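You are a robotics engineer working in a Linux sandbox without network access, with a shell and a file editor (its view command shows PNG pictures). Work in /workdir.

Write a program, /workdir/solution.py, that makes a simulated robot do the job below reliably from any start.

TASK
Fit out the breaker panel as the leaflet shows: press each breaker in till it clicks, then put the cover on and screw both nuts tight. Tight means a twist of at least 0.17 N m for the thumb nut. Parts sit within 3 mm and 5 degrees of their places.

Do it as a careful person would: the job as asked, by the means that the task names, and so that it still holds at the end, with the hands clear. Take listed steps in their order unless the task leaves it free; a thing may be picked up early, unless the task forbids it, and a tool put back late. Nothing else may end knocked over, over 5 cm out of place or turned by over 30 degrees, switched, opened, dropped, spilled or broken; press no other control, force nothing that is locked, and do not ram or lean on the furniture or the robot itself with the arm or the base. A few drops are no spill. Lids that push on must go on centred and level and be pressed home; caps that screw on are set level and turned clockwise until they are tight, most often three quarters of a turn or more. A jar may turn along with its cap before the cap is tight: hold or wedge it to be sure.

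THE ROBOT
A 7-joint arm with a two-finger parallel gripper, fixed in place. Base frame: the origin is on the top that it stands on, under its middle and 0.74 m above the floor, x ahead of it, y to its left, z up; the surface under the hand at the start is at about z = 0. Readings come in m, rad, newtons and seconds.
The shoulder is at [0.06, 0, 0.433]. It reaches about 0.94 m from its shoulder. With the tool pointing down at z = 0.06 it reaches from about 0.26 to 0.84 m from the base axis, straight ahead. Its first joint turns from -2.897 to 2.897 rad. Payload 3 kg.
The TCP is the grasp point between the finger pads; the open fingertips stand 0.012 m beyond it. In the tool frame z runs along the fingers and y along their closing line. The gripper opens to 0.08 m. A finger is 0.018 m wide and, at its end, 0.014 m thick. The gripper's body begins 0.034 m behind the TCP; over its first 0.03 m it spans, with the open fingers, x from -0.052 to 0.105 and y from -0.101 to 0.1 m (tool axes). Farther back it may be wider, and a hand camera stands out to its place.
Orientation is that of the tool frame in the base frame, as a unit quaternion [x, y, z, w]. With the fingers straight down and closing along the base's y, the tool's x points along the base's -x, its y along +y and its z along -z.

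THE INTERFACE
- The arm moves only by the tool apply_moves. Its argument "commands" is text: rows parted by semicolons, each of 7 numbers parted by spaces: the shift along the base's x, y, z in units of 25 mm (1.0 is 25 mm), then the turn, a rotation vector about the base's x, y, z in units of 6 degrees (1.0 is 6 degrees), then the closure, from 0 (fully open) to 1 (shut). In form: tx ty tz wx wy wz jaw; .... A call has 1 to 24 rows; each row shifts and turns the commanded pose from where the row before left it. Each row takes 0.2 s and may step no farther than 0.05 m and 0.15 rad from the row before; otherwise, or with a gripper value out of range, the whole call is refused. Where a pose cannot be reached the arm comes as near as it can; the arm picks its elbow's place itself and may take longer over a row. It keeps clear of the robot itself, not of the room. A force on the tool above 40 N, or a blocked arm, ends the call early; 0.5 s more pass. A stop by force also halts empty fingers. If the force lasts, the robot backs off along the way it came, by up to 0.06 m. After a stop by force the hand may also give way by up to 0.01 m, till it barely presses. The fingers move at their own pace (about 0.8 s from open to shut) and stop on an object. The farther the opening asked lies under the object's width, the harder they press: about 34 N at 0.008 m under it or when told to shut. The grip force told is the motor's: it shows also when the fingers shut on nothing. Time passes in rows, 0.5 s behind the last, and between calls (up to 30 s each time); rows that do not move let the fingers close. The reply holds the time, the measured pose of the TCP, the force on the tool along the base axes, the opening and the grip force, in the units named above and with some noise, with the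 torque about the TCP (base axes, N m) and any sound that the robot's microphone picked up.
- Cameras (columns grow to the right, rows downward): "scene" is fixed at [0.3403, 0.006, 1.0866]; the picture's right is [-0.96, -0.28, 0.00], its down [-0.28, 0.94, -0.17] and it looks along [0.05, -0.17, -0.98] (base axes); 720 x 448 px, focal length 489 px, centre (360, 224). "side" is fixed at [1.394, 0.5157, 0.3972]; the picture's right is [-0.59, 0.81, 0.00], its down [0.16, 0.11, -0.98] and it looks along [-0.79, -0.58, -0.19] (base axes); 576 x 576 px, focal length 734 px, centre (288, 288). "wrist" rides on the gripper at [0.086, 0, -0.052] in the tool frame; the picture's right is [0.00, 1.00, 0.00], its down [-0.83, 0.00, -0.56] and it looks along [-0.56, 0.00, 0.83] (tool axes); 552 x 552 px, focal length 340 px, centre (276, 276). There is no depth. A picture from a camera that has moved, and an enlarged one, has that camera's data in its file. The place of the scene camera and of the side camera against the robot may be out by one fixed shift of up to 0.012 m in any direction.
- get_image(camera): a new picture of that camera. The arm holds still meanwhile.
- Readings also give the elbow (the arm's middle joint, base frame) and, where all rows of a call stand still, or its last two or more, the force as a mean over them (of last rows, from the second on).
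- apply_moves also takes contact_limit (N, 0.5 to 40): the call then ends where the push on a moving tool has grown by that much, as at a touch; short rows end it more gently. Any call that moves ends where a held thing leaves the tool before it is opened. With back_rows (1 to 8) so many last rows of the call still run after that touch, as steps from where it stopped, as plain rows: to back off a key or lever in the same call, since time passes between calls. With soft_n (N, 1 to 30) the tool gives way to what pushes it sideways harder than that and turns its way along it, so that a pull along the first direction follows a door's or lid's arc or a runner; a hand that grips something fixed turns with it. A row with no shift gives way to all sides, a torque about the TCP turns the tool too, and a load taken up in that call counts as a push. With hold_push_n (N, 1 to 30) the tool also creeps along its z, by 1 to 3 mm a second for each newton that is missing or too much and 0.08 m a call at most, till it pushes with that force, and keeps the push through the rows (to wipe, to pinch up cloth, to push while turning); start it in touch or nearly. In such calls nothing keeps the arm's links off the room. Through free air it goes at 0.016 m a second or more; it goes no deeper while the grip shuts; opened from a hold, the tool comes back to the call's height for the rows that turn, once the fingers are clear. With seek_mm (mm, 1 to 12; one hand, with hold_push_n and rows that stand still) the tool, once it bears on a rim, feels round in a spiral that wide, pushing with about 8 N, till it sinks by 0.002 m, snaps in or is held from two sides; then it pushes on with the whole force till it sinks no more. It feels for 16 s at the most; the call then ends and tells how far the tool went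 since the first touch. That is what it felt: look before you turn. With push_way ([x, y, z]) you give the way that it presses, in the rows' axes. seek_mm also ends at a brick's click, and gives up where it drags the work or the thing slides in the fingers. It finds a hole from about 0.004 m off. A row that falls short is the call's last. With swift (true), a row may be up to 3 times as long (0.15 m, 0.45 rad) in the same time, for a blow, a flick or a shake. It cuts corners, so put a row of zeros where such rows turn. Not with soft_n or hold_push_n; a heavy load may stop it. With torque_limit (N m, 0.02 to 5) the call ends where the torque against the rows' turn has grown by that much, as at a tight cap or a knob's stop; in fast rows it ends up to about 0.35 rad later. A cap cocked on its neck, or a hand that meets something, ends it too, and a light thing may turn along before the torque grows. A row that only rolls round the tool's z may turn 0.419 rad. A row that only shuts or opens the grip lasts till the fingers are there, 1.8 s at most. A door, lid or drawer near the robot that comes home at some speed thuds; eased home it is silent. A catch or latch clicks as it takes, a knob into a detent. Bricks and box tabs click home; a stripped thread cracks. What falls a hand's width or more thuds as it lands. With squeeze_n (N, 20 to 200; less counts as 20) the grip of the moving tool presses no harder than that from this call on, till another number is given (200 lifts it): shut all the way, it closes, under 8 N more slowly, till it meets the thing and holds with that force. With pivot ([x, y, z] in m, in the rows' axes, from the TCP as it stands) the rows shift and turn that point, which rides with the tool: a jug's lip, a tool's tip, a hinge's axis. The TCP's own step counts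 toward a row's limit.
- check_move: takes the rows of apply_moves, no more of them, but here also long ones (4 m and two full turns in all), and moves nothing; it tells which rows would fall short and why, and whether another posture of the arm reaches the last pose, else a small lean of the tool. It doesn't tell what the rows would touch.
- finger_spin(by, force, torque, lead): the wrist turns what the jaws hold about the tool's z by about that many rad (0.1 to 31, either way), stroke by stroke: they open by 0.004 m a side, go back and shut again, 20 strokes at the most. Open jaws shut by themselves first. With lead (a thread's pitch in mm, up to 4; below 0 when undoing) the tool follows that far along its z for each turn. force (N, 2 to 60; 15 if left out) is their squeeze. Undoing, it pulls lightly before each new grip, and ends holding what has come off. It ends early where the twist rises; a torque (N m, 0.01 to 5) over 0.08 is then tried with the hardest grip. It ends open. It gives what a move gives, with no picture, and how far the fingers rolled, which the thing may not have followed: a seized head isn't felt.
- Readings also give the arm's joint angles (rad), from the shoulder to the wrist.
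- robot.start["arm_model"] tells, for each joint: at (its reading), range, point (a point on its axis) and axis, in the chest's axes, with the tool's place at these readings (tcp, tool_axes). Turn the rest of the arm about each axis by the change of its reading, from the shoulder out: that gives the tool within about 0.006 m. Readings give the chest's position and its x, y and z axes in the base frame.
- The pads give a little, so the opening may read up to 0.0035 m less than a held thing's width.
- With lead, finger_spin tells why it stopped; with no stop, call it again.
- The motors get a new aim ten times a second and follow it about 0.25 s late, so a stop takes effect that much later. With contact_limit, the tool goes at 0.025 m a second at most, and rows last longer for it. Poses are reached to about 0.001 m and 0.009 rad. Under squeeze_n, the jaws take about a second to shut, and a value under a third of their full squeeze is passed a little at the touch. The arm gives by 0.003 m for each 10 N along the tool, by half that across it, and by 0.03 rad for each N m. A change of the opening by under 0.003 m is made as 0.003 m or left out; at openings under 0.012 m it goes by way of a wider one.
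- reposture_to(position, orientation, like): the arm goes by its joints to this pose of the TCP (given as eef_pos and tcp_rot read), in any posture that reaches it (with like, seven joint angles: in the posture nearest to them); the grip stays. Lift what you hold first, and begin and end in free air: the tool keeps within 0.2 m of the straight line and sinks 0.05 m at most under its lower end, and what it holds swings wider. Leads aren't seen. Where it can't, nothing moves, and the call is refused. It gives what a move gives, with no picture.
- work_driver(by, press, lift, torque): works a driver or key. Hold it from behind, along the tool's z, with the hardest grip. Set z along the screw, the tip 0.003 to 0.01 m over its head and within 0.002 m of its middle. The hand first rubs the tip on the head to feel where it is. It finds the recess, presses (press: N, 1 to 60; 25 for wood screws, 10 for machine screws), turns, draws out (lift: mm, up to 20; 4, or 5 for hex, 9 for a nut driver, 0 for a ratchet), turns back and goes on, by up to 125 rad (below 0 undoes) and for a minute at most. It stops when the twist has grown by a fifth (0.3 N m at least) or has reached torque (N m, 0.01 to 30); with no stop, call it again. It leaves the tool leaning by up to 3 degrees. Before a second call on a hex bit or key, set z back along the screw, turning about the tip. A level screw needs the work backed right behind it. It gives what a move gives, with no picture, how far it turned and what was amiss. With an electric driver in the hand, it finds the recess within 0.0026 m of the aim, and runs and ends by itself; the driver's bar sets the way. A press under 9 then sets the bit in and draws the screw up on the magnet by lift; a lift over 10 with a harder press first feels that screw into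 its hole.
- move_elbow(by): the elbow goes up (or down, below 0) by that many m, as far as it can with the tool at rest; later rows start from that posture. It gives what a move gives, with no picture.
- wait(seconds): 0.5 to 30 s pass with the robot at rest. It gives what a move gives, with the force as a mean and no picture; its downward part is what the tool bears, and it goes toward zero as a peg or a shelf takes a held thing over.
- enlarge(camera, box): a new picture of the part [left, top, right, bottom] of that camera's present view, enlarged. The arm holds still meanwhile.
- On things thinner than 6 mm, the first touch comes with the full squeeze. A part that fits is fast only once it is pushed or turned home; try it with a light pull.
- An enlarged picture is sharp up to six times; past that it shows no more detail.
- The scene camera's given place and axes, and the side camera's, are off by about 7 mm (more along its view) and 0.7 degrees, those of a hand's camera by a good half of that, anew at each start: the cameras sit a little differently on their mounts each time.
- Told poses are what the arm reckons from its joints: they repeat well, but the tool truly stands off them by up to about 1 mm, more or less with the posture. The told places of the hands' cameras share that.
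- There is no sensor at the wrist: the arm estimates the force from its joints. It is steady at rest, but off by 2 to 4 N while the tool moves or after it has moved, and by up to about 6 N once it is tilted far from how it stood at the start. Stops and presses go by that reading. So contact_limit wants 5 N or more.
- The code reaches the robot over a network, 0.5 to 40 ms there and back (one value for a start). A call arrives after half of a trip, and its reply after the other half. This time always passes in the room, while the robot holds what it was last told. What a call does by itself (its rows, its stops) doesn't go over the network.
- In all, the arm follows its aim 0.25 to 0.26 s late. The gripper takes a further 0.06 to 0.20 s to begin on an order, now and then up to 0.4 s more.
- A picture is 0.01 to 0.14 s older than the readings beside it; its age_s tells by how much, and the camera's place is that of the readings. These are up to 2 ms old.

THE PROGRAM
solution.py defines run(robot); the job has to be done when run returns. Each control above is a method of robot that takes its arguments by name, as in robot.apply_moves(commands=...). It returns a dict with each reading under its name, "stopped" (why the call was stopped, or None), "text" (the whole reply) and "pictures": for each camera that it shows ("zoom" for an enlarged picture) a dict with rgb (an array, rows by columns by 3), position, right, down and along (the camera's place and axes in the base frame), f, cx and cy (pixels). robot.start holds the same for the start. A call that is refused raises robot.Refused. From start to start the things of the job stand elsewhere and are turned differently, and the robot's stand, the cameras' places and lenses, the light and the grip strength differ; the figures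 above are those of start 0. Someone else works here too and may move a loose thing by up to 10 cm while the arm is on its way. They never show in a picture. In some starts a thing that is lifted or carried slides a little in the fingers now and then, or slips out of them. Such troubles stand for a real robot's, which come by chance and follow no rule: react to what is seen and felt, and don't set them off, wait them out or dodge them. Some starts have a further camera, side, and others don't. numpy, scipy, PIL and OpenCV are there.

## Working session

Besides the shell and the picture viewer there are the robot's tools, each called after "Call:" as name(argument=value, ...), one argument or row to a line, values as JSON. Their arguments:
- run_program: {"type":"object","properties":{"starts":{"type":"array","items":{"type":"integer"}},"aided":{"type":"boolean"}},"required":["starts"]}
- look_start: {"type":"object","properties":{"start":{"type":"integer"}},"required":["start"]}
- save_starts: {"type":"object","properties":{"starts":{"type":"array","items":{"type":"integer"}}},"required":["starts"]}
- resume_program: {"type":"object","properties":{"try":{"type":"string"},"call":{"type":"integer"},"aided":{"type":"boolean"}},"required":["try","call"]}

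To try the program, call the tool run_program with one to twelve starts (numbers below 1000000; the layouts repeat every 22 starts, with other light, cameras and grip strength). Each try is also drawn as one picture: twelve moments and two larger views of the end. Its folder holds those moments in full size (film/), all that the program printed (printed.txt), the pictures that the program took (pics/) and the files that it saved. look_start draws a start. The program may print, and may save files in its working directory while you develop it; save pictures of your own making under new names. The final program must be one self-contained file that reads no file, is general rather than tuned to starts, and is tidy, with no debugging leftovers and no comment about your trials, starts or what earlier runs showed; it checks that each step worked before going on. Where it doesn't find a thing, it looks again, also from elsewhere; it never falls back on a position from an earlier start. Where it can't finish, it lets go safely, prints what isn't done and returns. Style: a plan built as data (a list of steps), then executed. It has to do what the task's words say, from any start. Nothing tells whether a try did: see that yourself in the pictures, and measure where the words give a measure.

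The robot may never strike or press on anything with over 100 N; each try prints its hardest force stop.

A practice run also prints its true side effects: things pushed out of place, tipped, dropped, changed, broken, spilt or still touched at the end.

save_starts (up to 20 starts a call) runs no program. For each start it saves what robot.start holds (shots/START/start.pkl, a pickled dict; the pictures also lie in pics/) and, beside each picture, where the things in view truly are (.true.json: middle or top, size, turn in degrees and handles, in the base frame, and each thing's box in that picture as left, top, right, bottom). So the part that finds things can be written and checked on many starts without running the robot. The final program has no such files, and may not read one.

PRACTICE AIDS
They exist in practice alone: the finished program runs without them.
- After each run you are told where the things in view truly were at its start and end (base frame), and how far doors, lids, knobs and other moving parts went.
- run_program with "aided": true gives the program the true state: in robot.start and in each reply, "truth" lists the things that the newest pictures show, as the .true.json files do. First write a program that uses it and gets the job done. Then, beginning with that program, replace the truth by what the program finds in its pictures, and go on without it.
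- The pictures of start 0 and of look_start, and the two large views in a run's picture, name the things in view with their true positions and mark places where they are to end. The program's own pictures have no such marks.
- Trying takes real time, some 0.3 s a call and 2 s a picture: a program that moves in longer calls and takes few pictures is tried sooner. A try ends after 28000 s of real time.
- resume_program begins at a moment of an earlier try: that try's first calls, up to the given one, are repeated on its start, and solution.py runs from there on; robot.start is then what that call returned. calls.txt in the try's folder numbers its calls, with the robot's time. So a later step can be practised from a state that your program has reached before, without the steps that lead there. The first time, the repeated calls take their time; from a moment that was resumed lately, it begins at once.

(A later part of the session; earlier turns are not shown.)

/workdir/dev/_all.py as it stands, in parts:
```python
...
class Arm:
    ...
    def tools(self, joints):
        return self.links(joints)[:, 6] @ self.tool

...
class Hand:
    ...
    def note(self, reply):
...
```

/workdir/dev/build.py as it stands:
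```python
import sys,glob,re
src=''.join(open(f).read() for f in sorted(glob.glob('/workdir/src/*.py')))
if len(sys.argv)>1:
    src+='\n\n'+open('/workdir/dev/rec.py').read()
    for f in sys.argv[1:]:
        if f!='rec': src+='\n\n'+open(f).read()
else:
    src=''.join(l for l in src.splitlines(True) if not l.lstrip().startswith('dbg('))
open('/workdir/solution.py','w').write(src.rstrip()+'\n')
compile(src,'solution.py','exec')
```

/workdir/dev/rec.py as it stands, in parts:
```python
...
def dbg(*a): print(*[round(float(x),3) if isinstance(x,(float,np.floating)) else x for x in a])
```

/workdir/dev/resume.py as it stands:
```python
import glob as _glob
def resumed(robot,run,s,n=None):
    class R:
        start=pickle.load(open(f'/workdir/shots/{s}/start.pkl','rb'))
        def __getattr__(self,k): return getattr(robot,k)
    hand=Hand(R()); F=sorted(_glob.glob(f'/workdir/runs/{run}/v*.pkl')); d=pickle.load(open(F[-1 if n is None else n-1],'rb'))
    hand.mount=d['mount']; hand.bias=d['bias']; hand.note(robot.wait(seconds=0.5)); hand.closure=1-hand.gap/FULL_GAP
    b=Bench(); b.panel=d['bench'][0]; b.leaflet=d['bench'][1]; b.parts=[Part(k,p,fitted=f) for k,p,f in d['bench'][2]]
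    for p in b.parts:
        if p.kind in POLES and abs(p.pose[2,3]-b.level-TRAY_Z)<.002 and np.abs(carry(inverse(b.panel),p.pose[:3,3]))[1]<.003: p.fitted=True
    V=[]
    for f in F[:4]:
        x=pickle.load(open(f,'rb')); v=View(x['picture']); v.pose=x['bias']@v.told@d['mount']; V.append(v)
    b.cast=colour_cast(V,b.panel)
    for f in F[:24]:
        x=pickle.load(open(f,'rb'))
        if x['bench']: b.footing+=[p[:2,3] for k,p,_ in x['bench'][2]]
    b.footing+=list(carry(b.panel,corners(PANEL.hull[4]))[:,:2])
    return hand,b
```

```bash
cd /workdir; grep -h -B1 "Refused" runs/025_*/log.txt runs/021_*/log.txt | grep -v "^--" | cut -c1-150 | awk '/Refused/{print prev" ||| "$0} {prev=substr($0,10,14)}' | cut -c1-160; grep -n "reposture_to" runs/026_start3/calls.txt | tail -22 | head -3 | cut -c1-250; grep -l Refused runs/026*/log.txt
```

```text
  in hand v 47 ||| [ 310.5] Refused [ 0.105  0.25  -0.483  2.525 -2.124 -0.272 -1.808] [-0.1188  0.2359 -0.3727  2.5578 -1.3832 -0.0772 -1.477 ] [ 0.4994 -0.136
  in hand v 57 ||| [ 401.5] Refused [-0.508  0.56   0.457  2.361  2.398 -0.354 -1.504] [-0.8414  0.1275  0.5653  2.4595  1.4369  0.0038 -1.2636] [ 0.5351 -0.216
  went [-1.433 ||| [ 410.4] Refused [-1.433  0.408  1.189  2.257  2.028 -0.288 -2.035] [-0.9842  0.1536  0.4189  2.5782  0.6304  0.1418 -0.975 ] [ 0.4614 -0.283
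  went [-1.559 ||| [ 420.9] Refused [-1.559  0.674  1.138  2.119  2.203 -0.557 -2.759] [-1.1271  0.1797  0.2725  2.6969 -0.1761  0.2797 -0.6863] [ 0.3372 -0.294
  in hand v 67 ||| [ 485.4] Refused [ 1.068  0.822 -0.073  1.915  2.248 -0.213 -1.599] [ 0.817   0.5738 -0.0666  2.1259  1.8466  0.5798 -0.4813] [0.4638 0.4233 
  in hand v 90 ||| [ 688.5] Refused [ 0.148  0.482  0.396  2.414  2.07  -0.202 -2.077] [ 0.1681  0.4279  0.2951  2.3155  1.2154  0.2182 -2.249 ] [0.5468 0.2203 
  in hand v 66 ||| [ 437.5] Refused [ 1.508  0.106 -0.239  2.314 -1.117  0.009 -0.777] [ 1.438   0.2661 -0.4844  2.3643 -1.8073 -0.2354  0.4451] [0.2477 0.464  
  in hand v 85 ||| [ 599.0] Refused [ 1.799  0.105 -0.513  2.358 -1.216  0.021  1.857] [ 1.578   0.2515 -0.6684  2.4388 -1.8176 -0.2111  1.6642] [0.261  0.427  
  in hand v 10 ||| [ 769.9] Refused [ 1.431  0.473 -0.3    2.292 -0.904  0.105  1.295] [ 1.4092  0.3547 -0.5984  2.4201 -1.8249 -0.1886  1.5058] [0.3057 0.3878 
  in hand v 10 ||| [ 734.6] Refused [-0.794  0.408  0.361  2.332  0.648  0.028 -2.26 ] [-1.1575  0.2159  0.7134  2.4949  1.4042 -0.3179 -2.8046] [ 0.4401 -0.325
  went [-0.763 ||| [ 740.9] Refused [-0.763  0.141  0.272  2.604  0.993 -0.237 -2.368] [-1.4188  0.3261  0.7209  2.4568  1.9502 -0.3969 -3.1762] [ 0.295  -0.348
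  went [ 0.201 ||| [ 748.4] Refused [ 0.201  0.251 -0.902  2.724  1.072  0.017 -2.124] [-1.68    0.4363  0.7283  2.4186  2.4961 -0.476  -3.5477] [ 0.2105 -0.295
  in hand v 10 ||| [ 802.1] Refused [-1.56   0.429 -0.169  2.613 -2.285 -0.293  0.204] [-1.2278  0.3668 -0.1658  2.663  -1.3275 -0.0961 -0.8211] [ 0.213  -0.341
  went [-0.972 ||| [ 810.2] Refused [-0.972  0.468 -0.365  2.414 -2.239 -0.232  0.201] [-0.8948  0.3037 -0.1619  2.7139 -0.3691  0.1024 -1.8443] [ 0.2634 -0.335
  went [-0.429 ||| [ 825.7] Refused [-0.429  0.661 -0.719  2.227 -2.347 -0.478  0.225] [-0.5617  0.2406 -0.1581  2.7647  0.5894  0.3009 -2.8674] [ 0.3005 -0.240
  in hand v 94 ||| [ 641.6] Refused [-0.904  0.162  0.602  2.513  1.73  -0.019 -2.423] [-1.3469  0.433   0.6776  2.4046  2.5138 -0.476  -3.279 ] [ 0.2883 -0.244
  in hand v 11 ||| [ 833.4] Refused [-0.045  0.857  0.134  1.82   2.182 -0.22  -1.991] [-0.2487  0.8446  0.31    1.6882  1.7562  0.4747 -0.878 ] [0.7791 0.0525 
  went [-0.794 ||| [ 842.4] Refused [-0.794  1.637  1.407  1.234  2.117 -0.482 -2.224] [-0.4102  0.8924  0.0092  1.7819  1.2062  1.3544  0.4674] [ 0.6294 -0.054
  in hand v 12 ||| [ 892.2] Refused [-0.052  0.347 -0.208  2.183 -0.578 -0.003 -0.595] [-0.0339  0.067  -0.4061  2.2705 -1.2392 -0.4284  0.3595] [ 0.6557 -0.105
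  in hand v 13 ||| [ 845.9] Refused [-1.264  0.445 -0.012  2.541 -2.18  -0.216  0.815] [-0.9837  0.3974 -0.0238  2.573  -1.2624 -0.0249 -0.3255] [ 0.3511 -0.298
  went [-0.51  ||| [ 854.8] Refused [-0.51   0.536 -0.457  2.3   -2.197 -0.279  0.759] [-0.6727  0.3523 -0.0652  2.6024 -0.3279  0.158  -1.4745] [ 0.3868 -0.280
  went [-0.15  ||| [ 872.6] Refused [-0.15   0.733 -0.693  2.07  -2.4   -0.555  0.724] [-0.3616  0.3071 -0.1065  2.6318  0.6066  0.3408 -2.6235] [ 0.4004 -0.189
336:336 522.5 s reposture_to
337:337 524.2 s reposture_to
341:341 532.5 s reposture_to
runs/026_start14/log.txt
```

```bash
cd /workdir; awk '$2>540 && $2<556' runs/026_start14/calls.txt; cat > dev/e9.py <<'E'
def run(robot):
    hand,bench=resumed(robot,'026_start14',14,107)
    hand.closure=1.0
    A=hand.joints.copy(); B=np.array([-1.2471,0.1835,-0.005,2.7453,-1.1142,0.0561,-1.0567]); dbg('from',A)
    def go(j):
        tool=hand.arm.tools(j)[0]
        try:
            hand.note(hand.robot.reposture_to(position=tool[:3,3].tolist(),like=j.tolist(),orientation=Rotation.from_matrix(tool[:3,:3]).as_quat().tolist())); dbg('ok',(hand.joints-j).round(2)); return True
        except robot.Refused as e: dbg('refused',e,j.round(2)); return False
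    T=hand.arm.tools(np.linspace(A,B,7)); dbg('tilts',np.degrees(np.arccos(-T[:,2,2])).round(1),'z',T[:,2,3].round(3))
    for n in (1,2,4,8):
        dbg('steps',n)
        if all(go(j) for j in np.linspace(hand.joints,B,n+1)[1:]): break
    C=np.array([-0.9,0.1835,-0.005,2.7453,0.2,0.3,0.3]); T=hand.arm.tools(np.linspace(B,C,7)); dbg('tilts',np.degrees(np.arccos(-T[:,2,2])).round(1),'z',T[:,2,3].round(3))
    for goal in (A,B,A):
      for n in (1,2,4,8):
        dbg('steps',n)
        if all(go(j) for j in np.linspace(hand.joints,goal,n+1)[1:]): break
E
python3 dev/build.py dev/resume.py dev/e9.py
```

```text
352 541.3 s apply_moves
353 543.4 s apply_moves
354 543.4 s get_image
355 547.3 s reposture_to
356 553.0 s apply_moves
357 555.8 s apply_moves
```

Call:
resume_program(
  try="runs/026_start14",
  call=355,
  aided=true,
)

```text
start 14: the program ran to its end; ended at 559 s after 13 calls; force stops 0; side effects: load cover is still touched; picture: runs/027_start14/film.png
truly, at the start (base frame, m): panel cover middle [0.076, -0.274, 0.03], turned 92.0 degrees; red double breaker middle [0.648, -0.15, 0.025], turned 130.0 degrees; green breaker middle [0.59, -0.296, 0.012], turned 62.0 degrees; blue breaker middle [0.482, -0.224, 0.037], turned -179.0 degrees; green breaker middle [0.676, -0.297, 0.012], turned -149.0 degrees; yellow double breaker middle [0.275, -0.117, 0.025], turned -92.0 degrees; blue breaker middle [0.627, -0.43, 0.012], turned 26.0 degrees; thumb nut middle [0.507, -0.347, 0.007], turned -109.0 degrees; thumb nut middle [0.366, -0.429, 0.007], turned -51.0 degrees; panel leaflet middle [0.312, -0.567, 0.133], turned -179.0 degrees; cover rest middle [0.076, -0.274, 0.009], turned -178.0 degrees; blue knob middle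 [-0.065, -0.365, 0.019], turned 0.0 degrees; blue cartridge middle [-0.065, -0.275, 0.027], turned -110.0 degrees
truly, at the end (base frame, m): panel cover middle [0.143, -0.324, 0.181], turned 52.0 degrees; red double breaker middle [0.426, -0.295, 0.051], turned -180.0 degrees; green breaker middle [0.333, -0.326, 0.055], turned -127.0 degrees; blue breaker middle [0.33, -0.433, 0.012], turned 137.0 degrees; green breaker middle [0.676, -0.297, 0.012], turned -149.0 degrees; yellow double breaker middle [0.275, -0.117, 0.025], turned -92.0 degrees; blue breaker middle [0.627, -0.43, 0.012], turned 26.0 degrees; thumb nut middle [0.511, -0.147, 0.007], turned -121.0 degrees; thumb nut middle [0.372, -0.116, 0.007], turned 156.0 degrees; cover rest middle [0.076, -0.274, 0.009], turned -178.0 degrees; panel leaflet middle [0.311, -0.571, 0.133], turned -179.0 degrees; blue knob middle [-0.065, -0.365, 0.019], turned 0.0 degrees; blue cartridge middle [-0.065, -0.275, 0.027], turned -110.0 degrees; bonnet nut middle [-0.065, -0.19, 0.006], turned 0.0 degrees; red cartridge middle [-0.14, -0.275, 0.027], turned -160.0 degrees; red knob middle [-0.15, -0.365, 0.019], turned 0.0 degrees
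```

```bash
cd /workdir; cut -c1-170 runs/027_start14/log.txt
```

```text
[ 548.3] from [-1.435  0.192 -0.061  2.621 -1.981 -0.117 -1.988]
[ 548.3] tilts [17.  16.9 16.5 15.6 14.4 12.9 11.2] z [0.19  0.188 0.186 0.183 0.18  0.176 0.171]
[ 548.3] steps 1
[ 548.3] refused it found no way there; nothing moved [-1.25  0.18 -0.    2.75 -1.11  0.06 -1.06]
[ 548.3] steps 2
[ 549.7] ok [-0.01  0.    0.01 -0.01 -0.03  0.    0.02]
[ 551.1] ok [-0.02  0.    0.02 -0.01 -0.03  0.01  0.02]
[ 551.1] tilts [11.2  9.7  7.8  5.4  3.   2.7  5.7] z [0.171 0.17  0.168 0.166 0.163 0.16  0.157]
[ 551.1] steps 1
[ 551.1] refused it found no way there; nothing moved [-1.44  0.19 -0.06  2.62 -1.98 -0.12 -1.99]
[ 551.1] steps 2
[ 552.4] ok [ 0.06  0.   -0.06 -0.   -0.02 -0.01  0.02]
[ 553.7] ok [ 0.04  0.01 -0.04 -0.01 -0.04 -0.01  0.05]
[ 553.7] steps 1
[ 553.7] refused it found no way there; nothing moved [-1.25  0.18 -0.    2.75 -1.11  0.06 -1.06]
[ 553.7] steps 2
[ 555.0] ok [-0.02  0.    0.03 -0.   -0.03  0.01  0.03]
[ 556.4] ok [-0.02  0.    0.01 -0.01 -0.04  0.    0.03]
[ 556.4] steps 1
[ 556.4] refused it found no way there; nothing moved [-1.44  0.19 -0.06  2.62 -1.98 -0.12 -1.99]
[ 556.4] steps 2
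[ 557.7] ok [ 0.05  0.   -0.05 -0.   -0.01 -0.01  0.02]
[ 559.0] ok [ 0.1   0.01 -0.1  -0.01 -0.03 -0.02  0.04]
```

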